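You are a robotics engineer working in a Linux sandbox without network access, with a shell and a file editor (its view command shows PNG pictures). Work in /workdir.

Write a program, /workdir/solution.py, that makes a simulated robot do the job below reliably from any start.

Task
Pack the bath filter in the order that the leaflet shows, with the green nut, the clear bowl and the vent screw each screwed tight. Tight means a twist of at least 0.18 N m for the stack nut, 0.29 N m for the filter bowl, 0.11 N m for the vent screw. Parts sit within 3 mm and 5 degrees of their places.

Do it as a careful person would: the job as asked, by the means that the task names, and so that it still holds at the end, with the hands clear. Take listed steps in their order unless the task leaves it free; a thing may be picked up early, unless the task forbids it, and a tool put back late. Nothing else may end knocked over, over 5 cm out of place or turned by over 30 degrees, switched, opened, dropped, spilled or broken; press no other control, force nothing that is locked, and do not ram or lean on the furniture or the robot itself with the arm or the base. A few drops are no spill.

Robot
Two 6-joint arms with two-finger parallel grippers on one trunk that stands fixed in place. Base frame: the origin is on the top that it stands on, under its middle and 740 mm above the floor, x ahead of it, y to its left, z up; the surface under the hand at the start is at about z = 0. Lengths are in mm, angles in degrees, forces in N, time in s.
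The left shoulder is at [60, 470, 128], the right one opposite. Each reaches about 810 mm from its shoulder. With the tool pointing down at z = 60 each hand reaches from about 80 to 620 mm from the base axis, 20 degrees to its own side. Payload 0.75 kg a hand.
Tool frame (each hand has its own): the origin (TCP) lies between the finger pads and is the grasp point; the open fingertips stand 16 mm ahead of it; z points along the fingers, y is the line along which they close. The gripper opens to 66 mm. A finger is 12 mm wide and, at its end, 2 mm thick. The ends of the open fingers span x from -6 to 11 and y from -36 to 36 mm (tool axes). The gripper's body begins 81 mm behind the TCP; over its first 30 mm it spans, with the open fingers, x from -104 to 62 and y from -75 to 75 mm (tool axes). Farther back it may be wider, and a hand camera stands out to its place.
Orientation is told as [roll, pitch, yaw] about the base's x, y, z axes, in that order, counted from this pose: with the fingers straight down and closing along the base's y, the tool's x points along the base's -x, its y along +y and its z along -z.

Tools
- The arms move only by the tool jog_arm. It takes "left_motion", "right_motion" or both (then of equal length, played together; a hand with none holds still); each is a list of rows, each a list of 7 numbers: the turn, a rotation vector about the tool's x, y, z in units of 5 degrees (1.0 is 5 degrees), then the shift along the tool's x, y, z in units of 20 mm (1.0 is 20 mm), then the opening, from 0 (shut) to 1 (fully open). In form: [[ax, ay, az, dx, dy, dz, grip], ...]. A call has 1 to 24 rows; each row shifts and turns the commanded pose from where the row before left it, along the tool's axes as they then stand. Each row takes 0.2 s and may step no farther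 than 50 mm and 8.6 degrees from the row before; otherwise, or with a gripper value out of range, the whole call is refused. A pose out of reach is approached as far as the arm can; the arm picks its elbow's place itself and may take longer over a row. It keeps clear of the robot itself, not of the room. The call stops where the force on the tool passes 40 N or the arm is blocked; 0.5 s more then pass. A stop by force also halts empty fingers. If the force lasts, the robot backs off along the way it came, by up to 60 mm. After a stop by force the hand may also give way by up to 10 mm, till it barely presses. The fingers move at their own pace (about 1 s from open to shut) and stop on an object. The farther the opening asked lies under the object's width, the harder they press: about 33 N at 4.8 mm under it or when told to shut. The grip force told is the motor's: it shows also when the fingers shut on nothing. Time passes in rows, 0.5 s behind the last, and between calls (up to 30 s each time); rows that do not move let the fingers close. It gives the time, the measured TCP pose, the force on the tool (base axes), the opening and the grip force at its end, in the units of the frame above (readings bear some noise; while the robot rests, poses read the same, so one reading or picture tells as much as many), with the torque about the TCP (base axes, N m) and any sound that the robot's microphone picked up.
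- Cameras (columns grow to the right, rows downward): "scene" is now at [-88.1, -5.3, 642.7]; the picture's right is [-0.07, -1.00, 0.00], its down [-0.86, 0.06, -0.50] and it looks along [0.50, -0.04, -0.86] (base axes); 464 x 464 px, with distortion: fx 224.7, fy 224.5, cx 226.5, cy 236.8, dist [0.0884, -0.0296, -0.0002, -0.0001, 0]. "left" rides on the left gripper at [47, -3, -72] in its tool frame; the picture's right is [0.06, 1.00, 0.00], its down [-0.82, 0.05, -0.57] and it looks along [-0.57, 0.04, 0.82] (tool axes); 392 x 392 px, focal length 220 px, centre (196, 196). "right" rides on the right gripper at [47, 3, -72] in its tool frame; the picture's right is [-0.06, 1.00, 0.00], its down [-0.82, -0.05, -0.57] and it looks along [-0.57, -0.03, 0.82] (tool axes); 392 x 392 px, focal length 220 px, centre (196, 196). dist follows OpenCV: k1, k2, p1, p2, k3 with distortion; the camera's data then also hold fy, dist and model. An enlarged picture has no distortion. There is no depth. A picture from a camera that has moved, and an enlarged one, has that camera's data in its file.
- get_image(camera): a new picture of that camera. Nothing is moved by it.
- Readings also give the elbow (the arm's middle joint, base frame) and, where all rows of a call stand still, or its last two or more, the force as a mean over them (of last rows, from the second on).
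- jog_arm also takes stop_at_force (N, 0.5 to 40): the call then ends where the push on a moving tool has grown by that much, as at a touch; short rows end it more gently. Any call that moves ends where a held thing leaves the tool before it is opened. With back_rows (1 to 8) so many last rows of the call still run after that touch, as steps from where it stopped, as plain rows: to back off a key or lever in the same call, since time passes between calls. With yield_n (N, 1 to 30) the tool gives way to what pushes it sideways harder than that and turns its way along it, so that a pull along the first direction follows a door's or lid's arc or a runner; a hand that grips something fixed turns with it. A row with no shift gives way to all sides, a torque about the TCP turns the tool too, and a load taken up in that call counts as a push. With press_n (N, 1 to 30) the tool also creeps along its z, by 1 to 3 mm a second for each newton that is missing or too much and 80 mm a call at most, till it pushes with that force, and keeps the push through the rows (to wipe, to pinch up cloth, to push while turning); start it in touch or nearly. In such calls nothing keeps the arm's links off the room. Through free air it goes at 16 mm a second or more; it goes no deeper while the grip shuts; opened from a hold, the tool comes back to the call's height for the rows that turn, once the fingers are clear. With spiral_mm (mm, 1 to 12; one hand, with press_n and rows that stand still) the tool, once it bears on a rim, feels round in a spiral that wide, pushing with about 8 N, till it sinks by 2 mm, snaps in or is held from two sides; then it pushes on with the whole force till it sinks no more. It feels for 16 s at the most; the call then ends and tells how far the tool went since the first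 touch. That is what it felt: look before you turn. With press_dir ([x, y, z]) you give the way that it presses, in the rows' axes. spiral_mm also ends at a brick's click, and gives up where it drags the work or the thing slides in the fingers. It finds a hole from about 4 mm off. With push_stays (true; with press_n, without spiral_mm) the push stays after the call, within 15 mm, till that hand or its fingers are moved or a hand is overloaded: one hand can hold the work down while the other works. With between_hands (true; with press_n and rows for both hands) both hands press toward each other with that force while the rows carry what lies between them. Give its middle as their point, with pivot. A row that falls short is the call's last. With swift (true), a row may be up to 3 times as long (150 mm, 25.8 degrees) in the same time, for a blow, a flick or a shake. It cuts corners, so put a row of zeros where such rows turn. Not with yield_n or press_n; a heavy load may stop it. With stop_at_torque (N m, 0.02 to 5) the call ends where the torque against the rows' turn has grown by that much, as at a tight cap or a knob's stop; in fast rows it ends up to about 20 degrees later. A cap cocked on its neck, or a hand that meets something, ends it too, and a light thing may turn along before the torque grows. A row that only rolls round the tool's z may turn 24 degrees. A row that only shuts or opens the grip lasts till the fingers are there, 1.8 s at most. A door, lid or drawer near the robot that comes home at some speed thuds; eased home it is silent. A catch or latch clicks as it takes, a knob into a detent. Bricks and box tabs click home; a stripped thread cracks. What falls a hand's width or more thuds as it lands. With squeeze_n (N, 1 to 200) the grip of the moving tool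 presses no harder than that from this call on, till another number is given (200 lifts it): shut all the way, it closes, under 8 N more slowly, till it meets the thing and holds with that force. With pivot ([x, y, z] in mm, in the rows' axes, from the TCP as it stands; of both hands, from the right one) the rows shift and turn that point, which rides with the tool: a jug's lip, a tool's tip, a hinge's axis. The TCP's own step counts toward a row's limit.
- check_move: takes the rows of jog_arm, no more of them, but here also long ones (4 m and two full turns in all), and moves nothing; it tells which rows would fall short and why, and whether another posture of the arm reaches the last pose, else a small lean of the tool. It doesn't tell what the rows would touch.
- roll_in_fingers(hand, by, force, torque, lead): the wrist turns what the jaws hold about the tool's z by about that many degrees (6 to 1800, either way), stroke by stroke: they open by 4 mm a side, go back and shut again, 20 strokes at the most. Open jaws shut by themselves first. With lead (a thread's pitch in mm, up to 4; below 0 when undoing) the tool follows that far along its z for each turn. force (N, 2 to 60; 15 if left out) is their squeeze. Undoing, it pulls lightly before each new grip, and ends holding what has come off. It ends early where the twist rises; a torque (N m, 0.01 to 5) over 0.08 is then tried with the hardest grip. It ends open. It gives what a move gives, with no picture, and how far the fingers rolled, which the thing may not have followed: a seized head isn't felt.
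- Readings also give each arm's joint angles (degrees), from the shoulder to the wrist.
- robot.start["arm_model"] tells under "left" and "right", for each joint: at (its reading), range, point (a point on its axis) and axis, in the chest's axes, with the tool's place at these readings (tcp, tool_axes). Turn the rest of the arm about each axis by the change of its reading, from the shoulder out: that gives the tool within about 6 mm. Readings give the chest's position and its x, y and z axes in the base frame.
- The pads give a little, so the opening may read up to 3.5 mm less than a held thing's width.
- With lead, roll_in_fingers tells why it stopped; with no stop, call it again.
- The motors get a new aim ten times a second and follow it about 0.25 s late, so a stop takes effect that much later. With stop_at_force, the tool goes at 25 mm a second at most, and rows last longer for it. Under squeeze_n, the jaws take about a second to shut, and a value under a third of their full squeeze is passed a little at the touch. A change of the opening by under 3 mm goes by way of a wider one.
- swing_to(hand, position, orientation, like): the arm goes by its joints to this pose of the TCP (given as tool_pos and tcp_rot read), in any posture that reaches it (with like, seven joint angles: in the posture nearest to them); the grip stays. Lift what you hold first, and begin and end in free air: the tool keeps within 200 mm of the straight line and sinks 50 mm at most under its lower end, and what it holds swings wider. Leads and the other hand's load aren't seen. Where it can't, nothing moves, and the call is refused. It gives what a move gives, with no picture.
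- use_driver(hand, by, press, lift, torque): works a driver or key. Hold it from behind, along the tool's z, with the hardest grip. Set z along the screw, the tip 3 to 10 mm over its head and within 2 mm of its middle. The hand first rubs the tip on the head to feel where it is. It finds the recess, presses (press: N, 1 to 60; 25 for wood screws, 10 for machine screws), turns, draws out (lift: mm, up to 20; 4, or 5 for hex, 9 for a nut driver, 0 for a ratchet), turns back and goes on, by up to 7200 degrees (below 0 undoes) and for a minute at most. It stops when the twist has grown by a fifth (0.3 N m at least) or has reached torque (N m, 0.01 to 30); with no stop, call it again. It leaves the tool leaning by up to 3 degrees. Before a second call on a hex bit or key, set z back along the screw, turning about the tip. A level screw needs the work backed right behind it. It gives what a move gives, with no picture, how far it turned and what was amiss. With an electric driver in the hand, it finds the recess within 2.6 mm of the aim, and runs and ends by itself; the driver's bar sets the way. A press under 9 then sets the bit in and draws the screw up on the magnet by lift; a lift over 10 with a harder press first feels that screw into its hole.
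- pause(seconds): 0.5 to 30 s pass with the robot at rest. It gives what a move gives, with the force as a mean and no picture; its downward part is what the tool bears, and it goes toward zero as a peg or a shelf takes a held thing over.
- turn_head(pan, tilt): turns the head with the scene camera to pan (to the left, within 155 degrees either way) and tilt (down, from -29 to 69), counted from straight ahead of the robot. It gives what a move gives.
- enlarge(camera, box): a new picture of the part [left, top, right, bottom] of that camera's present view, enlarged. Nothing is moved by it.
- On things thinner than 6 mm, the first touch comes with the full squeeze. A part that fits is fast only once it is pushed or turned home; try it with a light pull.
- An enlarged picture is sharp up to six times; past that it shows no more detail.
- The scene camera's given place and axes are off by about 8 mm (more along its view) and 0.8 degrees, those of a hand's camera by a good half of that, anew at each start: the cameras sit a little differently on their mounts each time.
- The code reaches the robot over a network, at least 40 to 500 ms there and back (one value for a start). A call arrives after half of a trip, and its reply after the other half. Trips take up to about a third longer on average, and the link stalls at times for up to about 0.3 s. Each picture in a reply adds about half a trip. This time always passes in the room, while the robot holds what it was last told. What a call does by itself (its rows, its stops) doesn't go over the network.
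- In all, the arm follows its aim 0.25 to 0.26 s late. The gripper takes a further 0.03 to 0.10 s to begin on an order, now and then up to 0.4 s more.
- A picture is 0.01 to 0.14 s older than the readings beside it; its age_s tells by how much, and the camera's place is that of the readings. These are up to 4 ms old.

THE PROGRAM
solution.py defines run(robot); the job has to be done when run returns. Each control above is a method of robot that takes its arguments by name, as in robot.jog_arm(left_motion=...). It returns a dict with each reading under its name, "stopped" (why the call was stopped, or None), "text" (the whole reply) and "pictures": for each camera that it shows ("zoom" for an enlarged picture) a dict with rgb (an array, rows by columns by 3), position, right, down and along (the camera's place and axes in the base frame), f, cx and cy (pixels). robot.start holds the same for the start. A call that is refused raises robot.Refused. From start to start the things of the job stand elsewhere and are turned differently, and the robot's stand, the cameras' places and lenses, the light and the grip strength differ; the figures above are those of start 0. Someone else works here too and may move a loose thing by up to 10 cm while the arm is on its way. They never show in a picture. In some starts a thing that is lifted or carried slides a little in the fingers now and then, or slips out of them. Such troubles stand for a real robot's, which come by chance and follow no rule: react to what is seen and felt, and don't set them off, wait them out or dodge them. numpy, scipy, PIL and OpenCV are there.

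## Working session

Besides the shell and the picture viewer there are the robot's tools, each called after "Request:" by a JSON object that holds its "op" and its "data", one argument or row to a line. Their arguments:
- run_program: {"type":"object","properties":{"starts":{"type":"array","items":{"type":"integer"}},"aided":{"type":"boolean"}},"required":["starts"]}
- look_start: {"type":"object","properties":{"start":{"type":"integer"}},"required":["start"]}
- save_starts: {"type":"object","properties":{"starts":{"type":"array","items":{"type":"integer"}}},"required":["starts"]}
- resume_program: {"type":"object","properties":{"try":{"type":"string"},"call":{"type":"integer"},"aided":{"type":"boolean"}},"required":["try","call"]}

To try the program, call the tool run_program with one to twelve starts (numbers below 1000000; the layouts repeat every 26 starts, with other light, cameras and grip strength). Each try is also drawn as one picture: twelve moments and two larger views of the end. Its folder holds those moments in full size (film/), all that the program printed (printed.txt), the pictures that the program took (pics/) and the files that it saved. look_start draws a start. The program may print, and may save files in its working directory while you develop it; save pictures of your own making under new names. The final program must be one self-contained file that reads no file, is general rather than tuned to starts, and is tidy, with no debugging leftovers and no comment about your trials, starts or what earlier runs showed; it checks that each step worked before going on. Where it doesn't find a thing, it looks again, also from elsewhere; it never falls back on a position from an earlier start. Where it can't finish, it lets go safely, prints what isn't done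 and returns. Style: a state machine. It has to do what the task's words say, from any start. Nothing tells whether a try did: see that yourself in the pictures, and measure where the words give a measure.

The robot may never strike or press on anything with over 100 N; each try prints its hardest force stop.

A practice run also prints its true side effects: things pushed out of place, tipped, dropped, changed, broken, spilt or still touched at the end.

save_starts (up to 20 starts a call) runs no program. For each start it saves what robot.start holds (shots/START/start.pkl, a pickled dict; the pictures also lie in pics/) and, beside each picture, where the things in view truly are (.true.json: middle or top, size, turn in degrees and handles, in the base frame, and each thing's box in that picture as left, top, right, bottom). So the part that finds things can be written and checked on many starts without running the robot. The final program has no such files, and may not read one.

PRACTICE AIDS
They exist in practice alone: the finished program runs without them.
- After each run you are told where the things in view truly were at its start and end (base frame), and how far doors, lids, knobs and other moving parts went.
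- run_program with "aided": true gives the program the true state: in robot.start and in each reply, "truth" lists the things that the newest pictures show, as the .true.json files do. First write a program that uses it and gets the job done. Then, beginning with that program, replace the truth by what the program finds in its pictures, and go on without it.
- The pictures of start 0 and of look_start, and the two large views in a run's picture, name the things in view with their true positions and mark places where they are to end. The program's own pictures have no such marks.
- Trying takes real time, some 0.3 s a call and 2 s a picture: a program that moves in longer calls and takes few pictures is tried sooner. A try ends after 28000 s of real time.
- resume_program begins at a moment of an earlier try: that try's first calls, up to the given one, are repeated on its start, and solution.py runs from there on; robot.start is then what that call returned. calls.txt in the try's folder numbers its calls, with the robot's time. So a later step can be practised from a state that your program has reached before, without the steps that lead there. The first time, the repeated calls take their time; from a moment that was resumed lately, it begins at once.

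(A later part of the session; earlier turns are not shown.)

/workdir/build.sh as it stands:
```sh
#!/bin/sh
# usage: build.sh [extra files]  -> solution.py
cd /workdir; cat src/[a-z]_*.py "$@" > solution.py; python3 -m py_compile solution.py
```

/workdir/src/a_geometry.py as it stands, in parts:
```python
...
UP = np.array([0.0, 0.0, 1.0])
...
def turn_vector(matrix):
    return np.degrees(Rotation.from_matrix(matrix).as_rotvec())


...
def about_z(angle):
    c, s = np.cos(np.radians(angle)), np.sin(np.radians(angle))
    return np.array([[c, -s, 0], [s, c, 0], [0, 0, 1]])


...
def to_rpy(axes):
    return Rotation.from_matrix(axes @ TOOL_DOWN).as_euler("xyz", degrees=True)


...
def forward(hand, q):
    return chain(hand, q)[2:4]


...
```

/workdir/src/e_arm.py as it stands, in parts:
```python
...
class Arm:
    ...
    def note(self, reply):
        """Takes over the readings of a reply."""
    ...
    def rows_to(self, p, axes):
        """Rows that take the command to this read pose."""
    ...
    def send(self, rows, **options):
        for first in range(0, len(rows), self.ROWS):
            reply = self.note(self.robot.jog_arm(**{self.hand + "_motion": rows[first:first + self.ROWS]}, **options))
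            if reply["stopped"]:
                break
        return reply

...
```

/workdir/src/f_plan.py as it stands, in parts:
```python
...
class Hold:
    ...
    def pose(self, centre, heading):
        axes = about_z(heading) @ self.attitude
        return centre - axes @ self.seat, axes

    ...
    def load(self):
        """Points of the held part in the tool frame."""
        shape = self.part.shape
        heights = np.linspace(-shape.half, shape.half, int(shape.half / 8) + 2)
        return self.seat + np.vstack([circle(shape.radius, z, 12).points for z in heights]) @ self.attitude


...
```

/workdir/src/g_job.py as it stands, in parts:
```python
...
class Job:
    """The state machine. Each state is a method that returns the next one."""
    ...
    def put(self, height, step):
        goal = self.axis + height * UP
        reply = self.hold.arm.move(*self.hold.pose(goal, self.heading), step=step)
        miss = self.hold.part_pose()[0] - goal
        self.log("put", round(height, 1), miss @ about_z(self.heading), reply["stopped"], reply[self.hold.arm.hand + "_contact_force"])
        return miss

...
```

Request:
{"op": "resume_program", "data": {
  "try": "014_start0",
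  "call": 59
}}

```text
start 0: the program ran to its end; ended at 165 s after 61 calls; force stops 0; side effects: filter seal is still touched; picture: runs/016_start0/film.png
truly, at the start (base frame, mm): seal ring middle [475.0, 100.0, 14.0], turned -90.0 degrees; grid disc middle [361.0, 166.0, 4.0], turned -105.0 degrees; felt pad middle [330.0, -359.0, 4.0], turned 174.0 degrees; grid disc middle [315.0, 66.0, 4.0], turned -96.0 degrees; carbon pad middle [195.0, -247.0, 4.0], turned 160.0 degrees; grid disc middle [187.0, -43.0, 4.0], turned -109.0 degrees; felt pad middle [408.0, 93.0, 4.0], turned -14.0 degrees; grid disc middle [438.0, 181.0, 4.0], turned -64.0 degrees; carbon pad middle [419.0, -140.0, 4.0], turned -101.0 degrees; grid disc middle [239.0, 189.0, 4.0], turned 37.0 degrees; felt pad middle [210.0, -327.0, 4.0], turned 160.0 degrees; press disc middle [316.0, -238.0, 4.0], turned -115.0 degrees; stack nut middle [461.0, -17.0, 7.0], turned -99.0 degrees; filter bowl middle [455.0, -234.0, 65.0], turned -99.0 degrees; vent screw middle [254.0, 69.0, 11.0], turned -8.0 degrees; trial strip middle [333.0, 295.0, 14.0], turned -89.0 degrees
truly, at the end (base frame, mm): seal ring middle [349.0, -65.0, 218.0], turned -88.0 degrees; grid disc middle [361.0, 166.0, 4.0], turned -105.0 degrees; felt pad middle [330.0, -359.0, 4.0], turned 174.0 degrees; grid disc middle [315.0, 66.0, 4.0], turned -96.0 degrees; carbon pad middle [195.0, -247.0, 4.0], turned 160.0 degrees; grid disc middle [187.0, -43.0, 4.0], turned -109.0 degrees; felt pad middle [408.0, 93.0, 4.0], turned -14.0 degrees; grid disc middle [438.0, 181.0, 4.0], turned -64.0 degrees; carbon pad middle [419.0, -140.0, 4.0], turned -101.0 degrees; grid disc middle [239.0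, 189.0, 4.0], turned 37.0 degrees; felt pad middle [210.0, -327.0, 4.0], turned 160.0 degrees; press disc middle [316.0, -238.0, 4.0], turned -115.0 degrees; stack nut middle [461.0, -17.0, 7.0], turned -99.0 degrees; filter bowl middle [455.0, -234.0, 65.0], turned -99.0 degrees; vent screw middle [254.0, 69.0, 11.0], turned -8.0 degrees; filter leaflet middle [624.0, -86.0, 133.0], turned -88.0 degrees
ended at step 0
```

```bash
cd /workdir && python3 - <<'E'
import pickle,glob,numpy as np
np.set_printoptions(suppress=True,precision=2,linewidth=200)
o=pickle.load(open(glob.glob('runs/016*/loop.pkl')[0],'rb'));q0=o[0][1]
for t,c,q,j,f,m in o: print('%.1f'%t,'%5.1f'%(c-q0)[0],q-q0,'  ',c-q,f)
E
```

```text
119.4   0.0 [ 0.01  0.23  0.49  0.05  0.18 -0.01]    [-0.01 -0.23 -0.49 -0.05 -0.18  0.01] [2.8, -5.8, 5.9]
120.1   0.2 [ 0.36  0.25  1.1  -0.1  -0.16  0.31]    [-0.16 -0.05 -1.3   0.3   0.36 -0.11] [-9.5, 16.1, -7.0]
120.9   0.4 [0.44 0.89 0.23 0.14 0.59 0.38]    [-0.04 -0.49 -0.63  0.26 -0.19  0.02] [-12.8, 20.8, -10.2]
121.7   0.6 [ 0.64  1.27 -0.26  0.39  0.92  0.47]    [-0.04 -0.67 -0.34  0.21 -0.32  0.13] [-9.5, 15.1, -6.7]
122.5   0.8 [ 0.87  1.32 -0.37  0.47  1.07  0.78]    [-0.07 -0.52 -0.43  0.33 -0.27  0.02] [-1.5, 2.5, 1.0]
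123.3   1.0 [ 1.05  1.41 -0.42  0.74  1.14  0.85]    [-0.05 -0.41 -0.58  0.26 -0.14  0.15] [-9.0, 12.3, -4.6]
124.3   1.2 [ 1.24  1.87 -0.9   1.21  1.47  1.41]    [-0.04 -0.67 -0.3  -0.01 -0.27 -0.21] [3.4, -5.9, 4.9]
125.0   1.4 [ 1.43  2.04 -0.84  1.41  1.45  1.39]    [-0.03 -0.64 -0.56 -0.01 -0.05  0.01] [-7.0, 10.9, -5.1]
125.8   1.6 [ 1.68  1.96 -0.71  1.48  1.38  1.72]    [-0.08 -0.36 -0.89  0.12  0.22 -0.12] [-3.5, 4.8, -1.7]
126.5   1.4 [ 1.69  2.35 -1.6   1.58  2.08  1.76]    [-0.29 -0.95  0.2  -0.18 -0.68 -0.36] [-11.3, 19.9, -9.8]
127.3   1.2 [ 1.43  2.   -0.29  1.51  1.04  1.37]    [-0.23 -0.8  -0.91 -0.31  0.16 -0.17] [8.4, -13.7, 6.9]
128.0   1.0 [ 1.22  1.78 -0.08  1.42  0.96  1.08]    [-0.22 -0.78 -0.92 -0.42  0.04 -0.08] [-7.7, 14.5, -7.7]
128.9   0.8 [ 0.92  2.18 -1.48  1.28  1.66  0.74]    [-0.12 -1.38  0.68 -0.48 -0.86  0.06] [-9.9, 17.5, -9.1]
129.6   0.6 [ 0.84  1.99 -0.91  1.01  1.18  0.66]    [-0.24 -1.39  0.31 -0.41 -0.58 -0.06] [6.3, -10.6, 5.4]
130.4   0.4 [ 0.53  2.22 -1.3   0.95  1.33  0.28]    [-0.13 -1.82  0.9  -0.55 -0.93  0.12] [-0.5, 2.3, -2.4]
131.1   0.2 [ 0.42  2.04 -1.18  0.56  1.37  0.27]    [-0.22 -1.84  0.98 -0.36 -1.17 -0.07] [-8.5, 14.3, -8.5]
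131.9   0.0 [ 0.34  2.22 -1.56  0.1   1.45 -0.08]    [-0.34 -2.22  1.56 -0.1  -1.45  0.08] [2.3, -3.9, 1.5]
132.6  -0.2 [ 0.04  2.   -1.11  0.11  1.02 -0.08]    [-0.24 -2.2   1.31 -0.31 -1.22 -0.12] [4.8, -7.9, 2.2]
133.4  -0.4 [-0.03  1.94 -1.03 -0.28  0.97 -0.33]    [-0.37 -2.34  1.43 -0.12 -1.37 -0.07] [7.1, -12.4, 4.4]
134.1  -0.6 [-0.27  1.88 -0.19 -0.54  0.28 -0.46]    [-0.33 -2.48  0.79 -0.06 -0.88 -0.14] [14.4, -24.7, 9.6]
134.9  -0.8 [-0.63  1.98 -0.44 -0.52  0.52 -0.52]    [-0.17 -2.78  1.24 -0.28 -1.32 -0.28] [-2.6, 4.1, -8.0]
135.8  -1.0 [-0.64  1.85 -0.25 -1.    0.33 -0.8 ]    [-0.36 -2.85  1.25  0.   -1.33 -0.2 ] [5.2, -7.9, -0.2]
136.6  -1.2 [-0.85  1.2   0.64 -1.01 -0.52 -1.16]    [-0.35 -2.4   0.56 -0.19 -0.68 -0.04] [10.4, -18.2, 4.8]
137.3  -1.4 [-1.26  1.08  0.61 -0.98 -0.47 -1.44]    [-0.14 -2.48  0.79 -0.42 -0.93  0.04] [-3.7, 6.2, -8.4]
138.1  -1.6 [-1.25  0.47  1.58 -1.59 -1.1  -1.59]    [-0.35 -2.07  0.02 -0.01 -0.5  -0.01] [15.8, -26.2, 9.4]
138.8  -1.4 [-1.25  0.71  1.12 -1.33 -0.85 -1.51]    [-0.15 -2.11  0.28 -0.07 -0.55  0.11] [8.0, -14.2, 3.4]
139.6  -1.2 [-1.22  0.69  0.97 -1.21 -0.56 -1.58]    [ 0.02 -1.89  0.23  0.01 -0.64  0.38] [-4.6, 7.3, -8.0]
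140.3  -1.0 [-1.03  0.59  0.39 -1.15 -0.08 -1.22]    [ 0.03 -1.59  0.61  0.15 -0.92  0.22] [1.9, -3.8, 2.0]
141.1  -0.8 [-0.86  0.48  1.49 -0.87 -0.74 -0.99]    [ 0.06 -1.28 -0.69  0.07 -0.06  0.19] [11.0, -20.6, 8.6]
141.8  -0.6 [-0.5   0.59  1.24 -0.89 -0.49 -0.47]    [-0.1  -1.19 -0.64  0.29 -0.11 -0.13] [-7.8, 13.3, -9.0]
142.6  -0.4 [-0.45  0.72  0.63 -0.5  -0.08 -0.44]    [ 0.05 -1.12 -0.23  0.1  -0.32  0.04] [-0.6, 3.4, -1.9]
143.4  -0.2 [-0.33  0.9   0.04  0.1   0.27 -0.43]    [ 0.13 -1.1   0.16 -0.3  -0.47  0.23] [-11.6, 19.7, -9.9]
144.3   0.0 [-0.19  1.07 -0.52  0.06  0.75 -0.1 ]    [ 0.19 -1.07  0.52 -0.06 -0.75  0.1 ] [-7.9, 13.4, -5.9]
145.0   0.2 [ 0.06  1.27 -0.91  0.3   0.96  0.04]    [ 0.14 -1.07  0.71 -0.1  -0.76  0.16] [-9.0, 14.7, -6.3]
145.8   0.4 [ 0.39  1.21 -0.35  0.3   0.76  0.25]    [ 0.01 -0.81 -0.05  0.1  -0.36  0.15] [-2.9, 6.4, -3.2]
146.5   0.6 [ 0.55  1.11 -0.1   0.4   0.61  0.48]    [ 0.05 -0.51 -0.5   0.2  -0.01  0.12] [-6.4, 10.2, -3.9]
147.3   0.8 [ 0.66  1.67 -1.13  1.    1.61  0.69]    [ 0.14 -0.87  0.33 -0.2  -0.81  0.11] [-13.2, 20.7, -11.1]
148.0   1.0 [ 1.    1.38 -0.54  1.03  1.11  0.62]    [-0.   -0.38 -0.46 -0.03 -0.11  0.38] [1.8, -4.0, 4.7]
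148.8   1.2 [ 1.03  1.96 -1.29  1.5   1.69  0.94]    [ 0.17 -0.76  0.09 -0.3  -0.49  0.26] [-10.3, 16.0, -7.9]
149.5   1.4 [ 1.33  1.74 -0.72  1.49  1.34  1.21]    [ 0.07 -0.34 -0.68 -0.09  0.06  0.19] [-8.1, 11.7, -4.5]
150.3   1.6 [ 1.64  2.46 -1.76  1.49  2.14  1.72]    [-0.04 -0.86  0.16  0.11 -0.54 -0.12] [-7.6, 12.3, -4.4]
151.0   1.6 [ 1.67  2.48 -1.79  1.48  2.15  1.74]    [-0.07 -0.88  0.19  0.12 -0.55 -0.14] [-6.2, 10.6, -3.9]
151.8   1.6 [ 1.67  2.48 -1.79  1.48  2.15  1.74]    [-0.07 -0.88  0.19  0.12 -0.55 -0.14] [-6.8, 10.9, -4.7]
152.5   1.6 [ 1.67  2.48 -1.79  1.48  2.15  1.74]    [-0.07 -0.88  0.19  0.12 -0.55 -0.14] [-8.5, 10.1, -3.9]
153.3   1.6 [ 1.68  2.49 -1.79  1.48  2.14  1.75]    [-0.08 -0.89  0.19  0.12 -0.54 -0.15] [-6.3, 10.1, -4.9]
154.2   0.0 [ 0.13  2.32 -1.29  0.12  1.39  0.09]    [-0.13 -2.32  1.29 -0.12 -1.39 -0.09] [4.1, -7.6, 1.9]
155.0   0.0 [ 0.13  2.36 -1.39  0.12  1.34  0.1 ]    [-0.13 -2.36  1.39 -0.12 -1.34 -0.1 ] [7.7, -14.1, 6.0]
155.7   0.0 [ 0.13  2.39 -1.46  0.12  1.38  0.1 ]    [-0.13 -2.39  1.46 -0.12 -1.38 -0.1 ] [7.5, -13.0, 5.1]
156.5   0.0 [ 0.13  2.39 -1.46  0.12  1.38  0.1 ]    [-0.13 -2.39  1.46 -0.12 -1.38 -0.1 ] [7.6, -13.6, 4.9]
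157.4  -1.6 [-1.54  1.24  0.27 -1.3  -0.53 -1.59]    [-0.06 -2.84  1.33 -0.3  -1.07 -0.01] [15.3, -26.1, 10.0]
158.2  -1.6 [-1.55  1.04  0.57 -1.29 -0.73 -1.6 ]    [-0.05 -2.64  1.03 -0.31 -0.87 -0.  ] [14.2, -25.7, 10.2]
158.9  -1.6 [-1.55  0.84  0.92 -1.28 -0.88 -1.6 ]    [-0.05 -2.44  0.68 -0.32 -0.72  0.  ] [13.7, -25.0, 9.2]
159.7  -1.6 [-1.54  0.83  0.89 -1.29 -0.84 -1.6 ]    [-0.06 -2.43  0.71 -0.31 -0.76 -0.  ] [12.9, -24.1, 8.6]
160.6   0.0 [ 0.25  1.32 -0.83 -0.09  0.8   0.03]    [-0.25 -1.32  0.83  0.09 -0.8  -0.03] [-10.7, 18.9, -9.2]
161.4   0.0 [ 0.26  1.28 -0.82 -0.1   0.83  0.05]    [-0.26 -1.28  0.82  0.1  -0.83 -0.05] [-12.4, 21.1, -10.8]
162.1   0.0 [ 0.26  1.28 -0.82 -0.1   0.83  0.05]    [-0.26 -1.28  0.82  0.1  -0.83 -0.05] [-11.2, 19.2, -10.0]
163.0   1.6 [ 1.81  3.53 -3.85  1.4   3.35  1.73]    [-0.21 -1.93  2.25  0.2  -1.75 -0.13] [-7.0, 11.5, -5.1]
163.8  -1.6 [-1.92  1.63 -0.71 -1.2   0.07 -1.58]    [ 0.32 -3.23  2.31 -0.4  -1.67 -0.02] [13.2, -25.0, 8.6]
164.6   1.6 [ 1.88  3.48 -3.73  1.52  3.19  1.42]    [-0.28 -1.88  2.13  0.08 -1.59  0.18] [-10.7, 18.9, -8.5]
165.4  -1.6 [-1.77  2.39 -1.85 -1.35  0.74 -1.54]    [ 0.17 -3.99  3.45 -0.25 -2.34 -0.06] [12.9, -24.6, 9.0]
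```

```bash
cd /workdir && cat > t10.py <<'E'
exec(open('lib.py').read())
o=pickle.load(open(glob.glob('runs/016*/loop.pkl')[0],'rb'));q0=o[0][1];print(q0)
for t,c,q,j,f,m in o:
    j=j[[0,1,3,4,5,6]];p,R=forward('left',c);p1,R1=forward('left',q);p2,R2=forward('left',j);H=about_z(q0[0])
    print('%.1f'%t,'%5.1f'%(c-q0)[0],'j-q',j-q,'c-j',c-j,'p',(p1-p)@H,turn_vector(R1@R.T)@H,'f',(f@H).round())
E
python3 t10.py
```

```text
[-59.48  41.    27.27   1.18  88.35  -3.22]
119.4   0.0 j-q [118.97  -0.13   0.23  -2.43  -0.14   6.44] c-j [-118.98   -0.1    -0.73    2.38   -0.05   -6.42] p [-0.79  0.23 -5.7 ] [0.04 0.9  0.04] f [ 6. -1.  6.]
120.1   0.2 j-q [118.21   0.15  -0.18  -2.18   0.11   5.81] c-j [-118.38   -0.2    -1.13    2.48    0.25   -5.92] p [-0.51  0.65 -8.19] [-0.24  1.   -0.05] f [-19.  -0.  -7.]
120.9   0.4 j-q [118.03   0.21  -0.41  -2.62   0.26   5.64] c-j [-118.08   -0.7    -0.23    2.88   -0.45   -5.62] p [-0.54 -0.48 -9.29] [-0.26  1.31 -0.03] f [-24.  -0. -10.]
121.7   0.6 j-q [117.63   0.23  -0.31  -3.17   0.23   5.45] c-j [-117.68   -0.9    -0.03    3.38   -0.55   -5.32] p [-0.24 -0.28 -9.49] [-0.26  1.32  0.09] f [-18.  -1.  -7.]
122.5   0.8 j-q [117.21   0.08  -0.11  -3.25   0.08   4.85] c-j [-117.28   -0.6    -0.33    3.58   -0.35   -4.82] p [-0.49 -0.45 -8.49] [-0.34  1.22 -0.02] f [-3. -0.  1.]
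123.3   1.0 j-q [116.83   0.19  -0.26  -3.82   0.11   4.67] c-j [-116.88   -0.6    -0.33    4.08   -0.25   -4.52] p [-0.48 -0.41 -8.09] [-0.32  1.12  0.1 ] f [-15.  -2.  -5.]
124.3   1.2 j-q [116.44   0.13  -0.17  -4.79   0.18   3.62] c-j [-116.48   -0.8    -0.13    4.78   -0.45   -3.82] p [-0.08  0.45 -9.19] [ 0.06  1.25 -0.14] f [ 7. -0.  5.]
125.0   1.4 j-q [116.05   0.06  -0.03  -5.19   0.     3.63] c-j [-116.08   -0.7    -0.53    5.18   -0.05   -3.62] p [  0.23   0.34 -10.2 ] [-0.02  1.24  0.04] f [-13.  -0.  -5.]
125.8   1.6 j-q [115.59   0.14  -0.17  -5.26   0.07   2.9 ] c-j [-115.68   -0.5    -0.73    5.38    0.15   -3.02] p [ 0.11  0.48 -9.01] [-0.09  1.04 -0.08] f [-6. -1. -2.]
126.5   1.4 j-q [115.59  -0.15   0.32  -5.56  -0.13   2.87] c-j [-115.88   -0.8    -0.13    5.38   -0.55   -3.22] p [-0.4   3.61 -9.6 ] [0.24 1.46 0.05] f [-23.   0. -10.]
127.3   1.2 j-q [116.05   0.     0.12  -5.39  -0.1    3.65] c-j [-116.28   -0.8    -1.03    5.08    0.25   -3.82] p [  0.53   3.46 -13.69] [0.32 1.56 0.17] f [16.  0.  7.]
128.0   1.0 j-q [116.46   0.32  -0.69  -5.1    0.39   4.14] c-j [-116.68   -1.1    -0.23    4.68   -0.35   -4.22] p [  0.13   3.76 -13.69] [0.39 1.67 0.29] f [-16.   1.  -8.]
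128.9   0.8 j-q [117.16   0.02   0.01  -4.96  -0.01   4.98] c-j [-117.28   -1.4     0.67    4.48   -0.85   -4.92] p [  0.55   2.88 -11.29] [0.39 1.56 0.37] f [-20.   0.  -9.]
129.6   0.6 j-q [117.23   0.11  -0.06  -4.39  -0.03   5.07] c-j [-117.48   -1.5     0.37    3.98   -0.55   -5.12] p [  1.     3.98 -13.29] [0.37 1.65 0.36] f [12.  0.  5.]
130.4   0.4 j-q [117.84  -0.12   0.23  -4.24  -0.08   5.84] c-j [-117.98   -1.7     0.67    3.68   -0.85   -5.72] p [  1.47   3.33 -14.69] [0.45 1.85 0.47] f [-2.  1. -2.]
131.1   0.2 j-q [118.16   0.16  -0.3   -3.54   0.17   5.85] c-j [-118.38   -2.      1.27    3.18   -1.35   -5.92] p [  0.86   3.56 -14.69] [0.34 2.04 0.31] f [-17.  -0.  -8.]
131.9   0.0 j-q [118.24  -0.12   0.29  -2.59  -0.1    6.6 ] c-j [-118.58   -2.1     1.27    2.48   -1.35   -6.52] p [  1.48   3.89 -15.5 ] [0.05 2.11 0.48] f [5. 0. 2.]
132.6  -0.2 j-q [118.93   0.1   -0.07  -2.59   0.03   6.6 ] c-j [-119.18   -2.3     1.37    2.28   -1.25   -6.72] p [  1.9    3.65 -16.51] [0.33 2.11 0.27] f [9. 0. 2.]
133.4  -0.4 j-q [119.01   0.06  -0.15  -1.7    0.08   7.05] c-j [-119.38   -2.4     1.57    1.58   -1.45   -7.12] p [  1.9    4.24 -17.52] [0.14 2.29 0.36] f [14. -0.  4.]
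134.1  -0.6 j-q [119.54   0.02   0.12  -1.24  -0.04   7.38] c-j [-119.88   -2.5     0.67    1.18   -0.85   -7.52] p [  2.87   3.7  -22.23] [0.12 2.57 0.24] f [29. -0. 10.]
134.9  -0.8 j-q [120.21   0.02   0.06  -1.26  -0.08   7.45] c-j [-120.38   -2.8     1.17    0.98   -1.25   -7.72] p [  2.66   2.7  -23.25] [0.4  2.87 0.02] f [-5. -0. -8.]
135.8  -1.0 j-q [120.22   0.05  -0.03  -0.38   0.02   8.03] c-j [-120.58   -2.9     1.27    0.38   -1.35   -8.22] p [  2.83   3.69 -23.87] [0.12 2.93 0.18] f [ 9.  0. -0.]
136.6  -1.2 j-q [120.62   0.     0.19  -0.37  -0.13   8.69] c-j [-120.98   -2.4     0.37    0.18   -0.55   -8.72] p [  3.26   4.3  -22.59] [0.24 2.51 0.39] f [21. -0.  5.]
137.3  -1.4 j-q [121.43   0.12  -0.28  -0.4    0.12   9.37] c-j [-121.58   -2.6     1.07   -0.02   -1.05   -9.32] p [  2.98   2.9  -22.31] [0.43 2.6  0.33] f [-7. -0. -8.]
138.1  -1.6 j-q [121.42   0.13  -0.26   0.81   0.15   9.61] c-j [-121.78   -2.2     0.27   -0.82   -0.65   -9.62] p [  2.61   3.66 -22.33] [0.08 2.55 0.34] f [31.  0.  9.]
138.8  -1.4 j-q [121.53  -0.11   0.21   0.25  -0.11   9.53] c-j [-121.68   -2.      0.07   -0.32   -0.45   -9.42] p [  2.77   1.75 -21.11] [0.08 2.38 0.27] f [16. -0.  3.]
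139.6  -1.2 j-q [121.39   0.01  -0.04   0.13   0.01   9.51] c-j [-121.38   -1.9     0.27   -0.12   -0.65   -9.12] p [  1.96  -0.27 -19.19] [-0.12  2.29  0.33] f [-9. -0. -8.]
140.3  -1.0 j-q [121.     0.1   -0.27  -0.13   0.23   8.84] c-j [-120.98   -1.7     0.87    0.28   -1.15   -8.62] p [  1.    -0.8  -14.17] [-0.19  1.91  0.12] f [ 4. -0.  2.]
141.1  -0.8 j-q [120.64   0.11  -0.16  -0.61   0.09   8.32] c-j [-120.58   -1.4    -0.53    0.68   -0.15   -8.12] p [  1.33  -0.93 -17.85] [-0.11  2.03  0.09] f [23. -1.  9.]
141.8  -0.6 j-q [119.98   0.11  -0.22  -0.59   0.14   7.3 ] c-j [-120.08   -1.3    -0.43    0.88   -0.25   -7.42] p [  1.05   0.01 -16.63] [-0.2   1.95 -0.12] f [-15.   0.  -9.]
142.6  -0.4 j-q [119.83  -0.02   0.09  -1.38  -0.07   7.26] c-j [-119.78   -1.1    -0.33    1.48   -0.25   -7.22] p [  0.83  -0.93 -13.62] [-0.1   1.67 -0.05] f [-3.  1. -2.]
143.4  -0.2 j-q [119.61  -0.1    0.19  -2.48  -0.12   7.25] c-j [-119.48   -1.     -0.03    2.18   -0.35   -7.02] p [  0.81  -0.36 -11.11] [0.19 1.4  0.19] f [-23.   0. -10.]
144.3   0.0 j-q [119.27   0.13  -0.26  -2.44   0.2    6.63] c-j [-119.08   -1.2     0.77    2.38   -0.95   -6.52] p [ 0.32 -1.82 -9.  ] [ 0.01  1.3  -0.06] f [-16.   0.  -6.]
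145.0   0.2 j-q [118.82  -0.07   0.14  -2.89  -0.01   6.29] c-j [-118.68   -1.      0.57    2.78   -0.75   -6.12] p [ 0.53 -1.12 -7.79] [0.03 1.11 0.06] f [-17.  -0.  -6.]
145.8   0.4 j-q [118.18  -0.01   0.08  -2.98  -0.11   5.88] c-j [-118.18   -0.8    -0.13    3.08   -0.25   -5.72] p [ 0.32 -0.4  -9.29] [-0.16  1.21  0.11] f [-7.  1. -3.]
146.5   0.6 j-q [117.82   0.09  -0.17  -3.08   0.04   5.34] c-j [-117.78   -0.6    -0.33    3.28   -0.05   -5.22] p [ 0.28 -1.17 -8.49] [-0.24  1.02 -0.01] f [-12.  -0.  -4.]
147.3   0.8 j-q [117.62  -0.07   0.15  -4.39  -0.16   5.03] c-j [-117.48   -0.8     0.17    4.18   -0.65   -4.92] p [-0.55 -0.76 -8.09] [0.12 1.34 0.06] f [-25.  -1. -11.]
148.0   1.0 j-q [116.97   0.12  -0.24  -4.41   0.14   5.1 ] c-j [-116.98   -0.5    -0.23    4.38   -0.25   -4.72] p [-0.26  0.15 -6.99] [-0.13  0.93  0.37] f [ 4. -0.  5.]
148.8   1.2 j-q [116.84  -0.16   0.31  -5.28  -0.24   4.58] c-j [-116.68   -0.6    -0.23    4.98   -0.25   -4.32] p [-0.07 -0.71 -7.99] [0.15 1.15 0.2 ] f [-19.  -1.  -8.]
149.5   1.4 j-q [116.24   0.16  -0.25  -5.37   0.11   4.02] c-j [-116.18   -0.5    -0.43    5.28   -0.05   -3.82] p [-0.09 -0.4  -7.6 ] [-0.01  0.94  0.14] f [-14.  -1.  -4.]
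150.3   1.6 j-q [115.63   0.04  -0.11  -5.27   0.11   3.01] c-j [-115.68   -0.9     0.27    5.38   -0.65   -3.12] p [-0.    0.09 -8.71] [-0.1   1.24 -0.08] f [-14.  -0.  -4.]
151.0   1.6 j-q [115.61   0.12  -0.08  -5.36   0.1    2.98] c-j [-115.68   -1.      0.27    5.48   -0.65   -3.12] p [ 0.01  0.31 -8.71] [-0.1   1.24 -0.08] f [-12.   0.  -4.]
151.8   1.6 j-q [115.61   0.12  -0.08  -5.36   0.1    2.98] c-j [-115.68   -1.      0.27    5.48   -0.65   -3.12] p [ 0.01  0.31 -8.71] [-0.1   1.24 -0.08] f [-13.  -0.  -5.]
152.5   1.6 j-q [115.61   0.12  -0.18  -5.36   0.1    2.98] c-j [-115.68   -1.      0.37    5.48   -0.65   -3.12] p [ 0.01  0.31 -8.71] [-0.1   1.24 -0.08] f [-13.  -2.  -4.]
153.3   1.6 j-q [115.6    0.11  -0.18  -5.36   0.11   2.97] c-j [-115.68   -1.      0.37    5.48   -0.65   -3.12] p [ 0.06  0.4  -8.81] [-0.1   1.24 -0.08] f [-12.  -0.  -5.]
154.2   0.0 j-q [118.75   0.08  -0.18  -2.6    0.16   6.23] c-j [-118.88   -2.4     1.47    2.48   -1.55   -6.32] p [  1.51   1.78 -18.1 ] [0.13 2.41 0.11] f [ 9. -0.  2.]
155.0   0.0 j-q [118.75   0.04  -0.08  -2.6    0.01   6.23] c-j [-118.88   -2.4     1.47    2.48   -1.35   -6.32] p [  1.87   1.8  -17.9 ] [0.14 2.31 0.11] f [16. -1.  6.]
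155.7   0.0 j-q [118.75   0.01  -0.01  -2.6   -0.04   6.23] c-j [-118.88   -2.4     1.47    2.48   -1.35   -6.32] p [  1.87   1.8  -17.8 ] [0.14 2.31 0.11] f [15. -0.  5.]
156.5   0.0 j-q [118.75   0.01   0.09  -2.6   -0.04   6.23] c-j [-118.88   -2.4     1.37    2.48   -1.35   -6.32] p [  1.87   1.8  -17.8 ] [0.14 2.31 0.11] f [16. -0.  5.]
157.4  -1.6 j-q [122.01  -0.04   0.06   0.22   0.08   9.62] c-j [-122.08   -2.8     1.27   -0.52   -1.15   -9.62] p [  3.94   1.6  -22.93] [0.36 2.57 0.16] f [30. -0. 10.]
158.2  -1.6 j-q [122.02   0.06  -0.04   0.31   0.07   9.62] c-j [-122.08   -2.7     1.07   -0.62   -0.95   -9.62] p [  3.8    1.56 -22.43] [0.36 2.47 0.16] f [29. -1. 10.]
158.9  -1.6 j-q [122.02   0.16  -0.29   0.3    0.23   9.62] c-j [-122.08   -2.6     0.97   -0.62   -0.95   -9.62] p [  3.44   1.54 -22.33] [0.36 2.47 0.16] f [28. -1.  9.]
159.7  -1.6 j-q [122.02   0.17  -0.27   0.31   0.19   9.62] c-j [-122.08   -2.6     0.97   -0.62   -0.95   -9.62] p [  3.36   1.59 -22.13] [0.36 2.47 0.16] f [27. -1.  9.]
160.6   0.0 j-q [118.43   0.08  -0.05  -2.19   0.05   6.29] c-j [-118.68   -1.4     0.87    2.28   -0.85   -6.32] p [ 1.01  2.31 -9.8 ] [-0.08  1.3   0.2 ] f [-22.   0.  -9.]
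161.4   0.0 j-q [118.41   0.21  -0.26  -2.18   0.22   6.28] c-j [-118.68   -1.5     1.07    2.28   -1.05   -6.32] p [ 0.84  2.41 -9.5 ] [-0.08  1.3   0.2 ] f [-24.   0. -11.]
162.1   0.0 j-q [118.41   0.21  -0.36  -2.18   0.22   6.28] c-j [-118.68   -1.5     1.17    2.28   -1.05   -6.32] p [ 0.84  2.41 -9.5 ] [-0.08  1.3   0.2 ] f [-22.   0. -10.]
163.0   1.6 j-q [115.37   0.17  -0.23  -5.18   0.1    2.89] c-j [-115.58   -2.1     2.47    5.38   -1.85   -3.02] p [ 0.59  1.48 -8.71] [-0.21  1.43  0.08] f [-13.  -0.  -5.]
163.8  -1.6 j-q [122.8    0.07  -0.06   0.02   0.08   9.61] c-j [-122.48   -3.3     2.37   -0.42   -1.75   -9.62] p [  3.95  -2.12 -21.73] [ 0.46  2.57 -0.2 ] f [28. -1.  9.]
164.6   1.6 j-q [115.2    0.12  -0.15  -5.4    0.05   3.5 ] c-j [-115.48   -2.      2.27    5.48   -1.65   -3.32] p [ 0.8   2.63 -8.71] [-0.21  1.33  0.48] f [-22.   0.  -8.]
165.4  -1.6 j-q [122.45  -0.09   0.18   0.37  -0.1    9.47] c-j [-122.28   -3.9     3.27   -0.62   -2.25   -9.52] p [  4.7   -1.06 -23.53] [ 0.35  2.87 -0.14] f [28. -1.  9.]
```

```bash
cd /workdir && cat > x2.py <<'E'
RESUME='/workdir/runs/014_start0/s0059_thread.pkl';STATE='exp'
def exp(self):
    a=self.hold.arm;self.put(180,10);out=[];p,R=a.command;H=about_z(self.heading);p0,R0=a.pose
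    def rec(tag,r):
        self.log(tag,(a.pose[0]-p0)@H,turn_vector(a.pose[1]@R0.T)@H,a.q,(r['left_contact_force']@H).round())
    for k in range(12):
        rec('A',a.send(a.rows_to(p+15*UP,R)+a.rows_to(p+15*UP,R)*2+a.rows_to(p,R)))
    for k in range(12):
        rec('B',a.send(a.rows_to(p+15*UP,R)+a.rows_to(p+15*UP,R)*2+sum([a.rows_to(p+z*UP,R) for z in (12,9,6,4,2,1,0)],[])))
    for k in range(10):
        rec('C',a.send(a.rows_to(p-0.01*(k+1)*UP,R)))
    for k in range(16):
        rec('D',a.send(a.rows_to(p-0.5*(k+1)*UP,R)))
    for k in range(4):
        rec('E',a.send(a.rows_to(p+15*UP,R)+a.rows_to(p+15*UP,R)*2+a.rows_to(p,R)))
    for k in range(5):
        a.note(self.robot.swing_to(hand='left',position=(p+15*UP).tolist(),orientation=to_rpy(R).tolist()))
        rec('F',a.note(self.robot.swing_to(hand='left',position=p.tolist(),orientation=to_rpy(R).tolist())))
Job.exp=exp
E
./build.sh devrun.py x2.py
```

```text
(no output)
```

Request:
{"op": "resume_program", "data": {
  "try": "014_start0",
  "call": 59
}}

```text
start 0: the program ran to its end; ended at 198 s after 65 calls; force stops 0; side effects: filter seal is still touched; picture: runs/017_start0/film.png
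truly, at the start (base frame, mm): seal ring middle [475.0, 100.0, 14.0], turned -90.0 degrees; grid disc middle [361.0, 166.0, 4.0], turned -105.0 degrees; felt pad middle [330.0, -359.0, 4.0], turned 174.0 degrees; grid disc middle [315.0, 66.0, 4.0], turned -96.0 degrees; carbon pad middle [195.0, -247.0, 4.0], turned 160.0 degrees; grid disc middle [187.0, -43.0, 4.0], turned -109.0 degrees; felt pad middle [408.0, 93.0, 4.0], turned -14.0 degrees; grid disc middle [438.0, 181.0, 4.0], turned -64.0 degrees; carbon pad middle [419.0, -140.0, 4.0], turned -101.0 degrees; grid disc middle [239.0, 189.0, 4.0], turned 37.0 degrees; felt pad middle [210.0, -327.0, 4.0], turned 160.0 degrees; press disc middle [316.0, -238.0, 4.0], turned -115.0 degrees; stack nut middle [461.0, -17.0, 7.0], turned -99.0 degrees; filter bowl middle [455.0, -234.0, 65.0], turned -99.0 degrees; vent screw middle [254.0, 69.0, 11.0], turned -8.0 degrees; trial strip middle [333.0, 295.0, 14.0], turned -89.0 degrees
truly, at the end (base frame, mm): seal ring middle [370.0, -53.0, 171.0], turned -88.0 degrees; grid disc middle [361.0, 166.0, 4.0], turned -105.0 degrees; felt pad middle [330.0, -359.0, 4.0], turned 174.0 degrees; grid disc middle [315.0, 66.0, 4.0], turned -96.0 degrees; carbon pad middle [195.0, -247.0, 4.0], turned 160.0 degrees; grid disc middle [187.0, -43.0, 4.0], turned -109.0 degrees; felt pad middle [408.0, 93.0, 4.0], turned -14.0 degrees; grid disc middle [438.0, 181.0, 4.0], turned -64.0 degrees; carbon pad middle [419.0, -140.0, 4.0], turned -101.0 degrees; grid disc middle [239.0, 189.0, 4.0], turned 37.0 degrees; felt pad middle [210.0, -327.0, 4.0], turned 160.0 degrees; press disc middle [316.0, -238.0, 4.0], turned -115.0 degrees; stack nut middle [461.0, -17.0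, 7.0], turned -99.0 degrees; filter bowl middle [455.0, -234.0, 65.0], turned -99.0 degrees; vent screw middle [254.0, 69.0, 11.0], turned -8.0 degrees; filter leaflet middle [624.0, -86.0, 133.0], turned -88.0 degrees
ended at step 0
```

```bash
cd /workdir && cat $(ls -d runs/017*)/log.txt
```

```text
  59  116.9 == exp 0
  60  117.7 put 180 [-0.21  1.28  0.83] None (-9.70, 15.00, -5.40)
  61  119.0 A [2.19 1.59 2.29] [ 0.01 -0.2   0.19] [-59.31  36.2   45.26   0.93  75.16  -3.  ] [ 8. -0.  5.]
  62  120.3 A [ 2.49  1.66 -2.73] [-0.01  0.3   0.09] [-59.28  36.61  45.37   0.85  75.13  -2.87] [14.  0.  6.]
  63  121.7 A [ 3.19  1.69 -1.12] [-0.    0.1   0.09] [-59.28  36.7   44.96   0.86  75.26  -2.86] [12. -0.  6.]
  64  123.1 A [ 2.85  1.67 -4.94] [0.07 0.5  0.13] [-59.31  36.86  45.3    0.95  75.16  -2.93] [17. -0.  7.]
  65  124.4 A [ 3.38  1.81 -1.83] [0.08 0.2  0.13] [-59.3   36.85  44.8    0.96  75.37  -2.91] [14.  0.  6.]
  66  125.8 A [ 2.9   1.76 -4.14] [0.07 0.4  0.13] [-59.3   36.8   45.28   0.96  75.14  -2.92] [15. -0.  6.]
  67  127.1 A [ 2.9   1.76 -3.84] [0.07 0.4  0.13] [-59.3   36.81  45.2    0.96  75.21  -2.92] [16. -0.  6.]
  68  128.5 A [ 2.69  1.78 -6.04] [0.06 0.6  0.13] [-59.3   36.86  45.48   0.95  75.08  -2.92] [19. -0.  7.]
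  69  129.8 A [ 2.56  1.97 -4.74] [0.07 0.5  0.13] [-59.28  36.77  45.42   0.94  75.13  -2.9 ] [18. -0.  7.]
  70  131.4 A [ 2.37  1.99 -7.94] [0.06 0.7  0.14] [-59.27  36.78  45.96   0.93  74.77  -2.9 ] [22. -0.  6.]
  71  132.8 A [ 2.78  1.95 -4.44] [0.07 0.5  0.13] [-59.28  36.86  45.21   0.94  75.25  -2.9 ] [18. -0.  5.]
  72  134.1 A [ 3.4   2.04 -2.94] [0.08 0.3  0.13] [-59.27  36.91  44.87   0.95  75.33  -2.89] [15. -0.  6.]
  73  136.6 B [ 3.4   1.23 -5.24] [0.07 0.4  0.13] [-59.36  36.91  45.29   0.98  75.02  -2.98] [17. -0.  6.]
  74  139.2 B [ 3.09  1.3  -5.24] [0.07 0.5  0.13] [-59.35  36.92  45.24   0.97  75.15  -2.97] [18. -0.  6.]
  75  141.7 B [ 3.15  1.61 -3.84] [0.07 0.4  0.13] [-59.32  36.9   45.04   0.96  75.28  -2.94] [16. -1.  7.]
  76  144.3 B [ 3.31  1.5  -2.84] [0.08 0.3  0.13] [-59.33  36.89  44.89   0.97  75.34  -2.95] [16.  1.  8.]
  77  146.8 B [ 4.13  1.71 -4.05] [0.07 0.4  0.13] [-59.31  37.22  44.51   0.96  75.49  -2.92] [17. -0.  6.]
  78  149.4 B [ 3.69  1.52 -6.26] [0.06 0.7  0.12] [-59.32  37.31  44.71   0.95  75.5   -2.94] [20. -0.  7.]
  79  151.9 B [ 3.72  1.6  -3.85] [0.07 0.5  0.12] [-59.32  37.21  44.47   0.96  75.64  -2.93] [18.  1.  6.]
  80  154.5 B [ 4.14  1.57 -0.54] [0.08 0.21 0.12] [-59.33  37.18  43.96   0.97  75.88  -2.93] [15. -0.  7.]
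  81  157.1 B [ 4.51  1.59 -2.85] [0.08 0.4  0.12] [-59.32  37.42  43.93   0.96  75.87  -2.93] [17.  0.  6.]
  82  159.6 B [ 4.65  1.62 -2.85] [0.08 0.4  0.12] [-59.32  37.47  43.85   0.96  75.91  -2.92] [17.  1.  7.]
  83  162.2 B [ 4.3   1.6  -4.76] [0.07 0.6  0.12] [-59.32  37.48  44.14   0.95  75.8   -2.92] [20.  0.  7.]
  84  164.7 B [ 4.4   1.41 -2.15] [0.08 0.4  0.12] [-59.34  37.42  43.79   0.97  76.01  -2.94] [17.  0.  6.]
  85  165.5 C [ 4.4   1.41 -2.26] [0.07 0.5  0.12] [-59.34  37.53  43.59   0.96  76.2   -2.94] [17.  0.  6.]
  86  166.2 C [ 4.32  1.46 -2.36] [0.07 0.5  0.12] [-59.33  37.5   43.67   0.96  76.15  -2.93] [17.  0.  7.]
  87  167.0 C [ 4.32  1.46 -2.46] [0.07 0.5  0.12] [-59.33  37.49  43.7    0.96  76.13  -2.93] [14.  0.  6.]
  88  167.7 C [ 4.27  1.38 -2.46] [0.07 0.5  0.12] [-59.34  37.47  43.73   0.96  76.12  -2.94] [15. -1.  5.]
  89  168.5 C [ 4.18  1.43 -2.56] [0.07 0.5  0.12] [-59.34  37.44  43.81   0.96  76.07  -2.94] [14.  2.  5.]
  90  169.2 C [ 4.18  1.43 -2.56] [0.07 0.5  0.12] [-59.34  37.44  43.81   0.96  76.07  -2.94] [12.  0.  4.]
  91  170.0 C [ 4.18  1.43 -2.66] [0.07 0.5  0.12] [-59.34  37.43  43.84   0.96  76.05  -2.94] [12.  1.  4.]
  92  170.7 C [ 4.18  1.43 -2.66] [0.07 0.5  0.12] [-59.34  37.43  43.84   0.96  76.05  -2.94] [11.  0.  4.]
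  93  171.5 C [ 4.1   1.48 -2.66] [0.07 0.5  0.12] [-59.33  37.4   43.89   0.96  76.02  -2.93] [11.  0.  3.]
  94  172.2 C [ 4.1   1.48 -2.66] [0.07 0.5  0.12] [-59.33  37.4   43.89   0.96  76.02  -2.93] [10.  0.  2.]
  95  173.0 D [ 4.15  1.57 -2.96] [0.07 0.5  0.12] [-59.32  37.41  43.95   0.96  75.97  -2.93] [17.  1.  6.]
  96  173.7 D [ 4.35  1.69 -4.25] [0.07 0.5  0.12] [-59.31  37.4   44.2    0.95  75.71  -2.92] [17.  0.  6.]
  97  174.5 D [ 4.3   1.61 -4.25] [0.07 0.5  0.12] [-59.32  37.39  44.23   0.96  75.7   -2.93] [17.  0.  6.]
  98  175.2 D [ 4.36  1.69 -4.45] [0.07 0.4  0.13] [-59.31  37.28  44.49   0.96  75.45  -2.92] [19.  0.  6.]
  99  176.0 D [ 4.57  1.46 -5.85] [0.07 0.4  0.13] [-59.34  37.28  44.75   0.97  75.18  -2.95] [18. -0.  6.]
 100  176.7 D [ 4.57  1.46 -5.85] [0.07 0.4  0.13] [-59.34  37.28  44.75   0.97  75.18  -2.95] [16.  0.  6.]
 101  177.5 D [ 4.72  1.5  -7.04] [0.07 0.4  0.13] [-59.33  37.27  45.     0.97  74.95  -2.95] [17.  1.  7.]
 102  178.2 D [ 4.72  1.5  -7.14] [0.07 0.4  0.13] [-59.33  37.27  45.03   0.97  74.92  -2.95] [16.  2.  6.]
 103  179.0 D [ 4.7   1.64 -8.45] [0.07 0.5  0.13] [-59.31  37.31  45.18   0.96  74.83  -2.94] [18.  1.  6.]
 104  179.7 D [ 4.65  1.55 -8.55] [0.07 0.5  0.14] [-59.32  37.29  45.23   0.96  74.8   -2.95] [17. -1.  6.]
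 105  180.5 D [ 4.65  1.55 -8.94] [0.07 0.5  0.14] [-59.32  37.27  45.34   0.96  74.71  -2.95] [18.  1.  6.]
 106  181.2 D [ 4.74  1.5  -9.34] [0.07 0.5  0.14] [-59.33  37.28  45.4    0.96  74.64  -2.96] [17.  1.  6.]
 107  182.0 D [ 4.74  1.5  -9.84] [0.07 0.5  0.14] [-59.33  37.26  45.53   0.97  74.53  -2.96] [17. -1.  7.]
 108  182.7 D [ 4.69  1.42 -9.84] [0.07 0.5  0.14] [-59.34  37.25  45.56   0.97  74.51  -2.97] [ 7. -0.  2.]
 109  183.5 D [  4.85   1.45 -11.85] [0.16 0.51 0.18] [-59.37  37.22  46.     1.09  74.11  -3.04] [19.  0.  6.]
 110  184.2 D [  4.85   1.45 -11.85] [0.16 0.51 0.18] [-59.37  37.22  46.     1.09  74.11  -3.04] [17.  1.  6.]
 111  185.6 E [ 4.88  1.6  -6.28] [0.15 0.81 0.16] [-59.35  37.84  43.73   1.05  76.05  -2.98] [22. -0.  6.]
 112  186.9 E [ 5.35  1.43 -5.18] [0.15 0.71 0.15] [-59.37  37.95  43.36   1.07  76.22  -3.  ] [21.  1.  6.]
 113  188.4 E [ 5.16  1.09 -7.18] [0.15 0.81 0.16] [-59.4   37.89  43.81   1.08  75.92  -3.04] [23. -0.  6.]
 114  189.7 E [ 5.29  1.49 -8.18] [0.15 0.81 0.16] [-59.36  37.88  44.02   1.06  75.72  -3.  ] [22. -0.  7.]
 116  191.4 F [  4.08   1.32 -15.09] [0.12 1.31 0.17] [-59.37  37.73  45.51   1.04  74.89  -3.03] [29.  0.  7.]
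 118  193.1 F [  4.05   1.46 -14.99] [0.12 1.31 0.17] [-59.36  37.72  45.5    1.04  74.91  -3.01] [30.  0.  6.]
 120  194.7 F [  4.01   1.6  -14.28] [0.12 1.21 0.17] [-59.34  37.62  45.56   1.04  74.84  -3.  ] [28. -0.  6.]
 122  196.4 F [  3.59   1.27 -14.28] [0.12 1.21 0.17] [-59.38  37.48  45.81   1.05  74.73  -3.04] [28. -0.  7.]
 124  198.1 F [  3.64   1.35 -13.27] [0.13 1.11 0.17] [-59.37  37.43  45.74   1.06  74.76  -3.03] [27.  0.  6.]
```

```bash
cd /workdir && cat > x2.py <<'E'
RESUME='/workdir/runs/014_start0/s0059_thread.pkl';STATE='exp'
def exp(self):
    a=self.hold.arm;self.put(180,10);out=[];p,R=a.command;H=about_z(self.heading);p0,R0=a.pose
    def rec(tag,r):
        self.log(tag,(a.pose[0]-p0)@R0,turn_vector(R0.T@a.pose[1]),a.q,(r['left_contact_force']@H).round())
        return r
    for v in (0.004,0.014,-0.004,-0.014):
      for k in range(3):
        r=rec('y%.3f'%v,a.send([[0,0,0,0,v,0,0]]*24))
    for v in (0.004,0.014,-0.004,-0.014):
      for k in range(2):
        r=rec('rz%.3f'%v,a.send([[0,0,v,0,0,0,0]]*24))
    self.log(r['text'])
    for k in range(10):
        rec('B',a.send([[0,0,0,-.3,0,-.7,0]]+[[0]*7]*2+[[0,0,0,.03,0,.07,0]]*10))
    for k in range(10):
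        rec('G',a.send([[0,0,0,-.15,0,-.35,0]]*2+[[0]*7]*2+[[0,0,0,.06,0,.14,0]]*5))
Job.exp=exp
E
./build.sh devrun.py x2.py
```

```text
(no output)
```

Request:
{"op": "resume_program", "data": {
  "try": "014_start0",
  "call": 59
}}

```text
start 0: the program ran to its end; ended at 280 s after 41 calls; force stops 0; side effects: filter seal is still touched; picture: runs/018_start0/film.png
truly, at the start (base frame, mm): seal ring middle [475.0, 100.0, 14.0], turned -90.0 degrees; grid disc middle [361.0, 166.0, 4.0], turned -105.0 degrees; felt pad middle [330.0, -359.0, 4.0], turned 174.0 degrees; grid disc middle [315.0, 66.0, 4.0], turned -96.0 degrees; carbon pad middle [195.0, -247.0, 4.0], turned 160.0 degrees; grid disc middle [187.0, -43.0, 4.0], turned -109.0 degrees; felt pad middle [408.0, 93.0, 4.0], turned -14.0 degrees; grid disc middle [438.0, 181.0, 4.0], turned -64.0 degrees; carbon pad middle [419.0, -140.0, 4.0], turned -101.0 degrees; grid disc middle [239.0, 189.0, 4.0], turned 37.0 degrees; felt pad middle [210.0, -327.0, 4.0], turned 160.0 degrees; press disc middle [316.0, -238.0, 4.0], turned -115.0 degrees; stack nut middle [461.0, -17.0, 7.0], turned -99.0 degrees; filter bowl middle [455.0, -234.0, 65.0], turned -99.0 degrees; vent screw middle [254.0, 69.0, 11.0], turned -8.0 degrees; trial strip middle [333.0, 295.0, 14.0], turned -89.0 degrees
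truly, at the end (base frame, mm): seal ring middle [370.0, -51.0, 175.0], turned -87.0 degrees; grid disc middle [361.0, 166.0, 4.0], turned -105.0 degrees; felt pad middle [330.0, -359.0, 4.0], turned 174.0 degrees; grid disc middle [315.0, 66.0, 4.0], turned -96.0 degrees; carbon pad middle [195.0, -247.0, 4.0], turned 160.0 degrees; grid disc middle [187.0, -43.0, 4.0], turned -109.0 degrees; felt pad middle [408.0, 93.0, 4.0], turned -14.0 degrees; grid disc middle [438.0, 181.0, 4.0], turned -64.0 degrees; carbon pad middle [419.0, -140.0, 4.0], turned -101.0 degrees; grid disc middle [239.0, 189.0, 4.0], turned 37.0 degrees; felt pad middle [210.0, -327.0, 4.0], turned 160.0 degrees; press disc middle [316.0, -238.0, 4.0], turned -115.0 degrees; stack nut middle [461.0, -17.0, 7.0], turned -99.0 degrees; filter bowl middle [455.0, -234.0, 65.0], turned -99.0 degrees; vent screw middle [254.0, 69.0, 11.0], turned -8.0 degrees; filter leaflet middle [624.0, -86.0, 133.0], turned -88.0 degrees
ended at step 0
```

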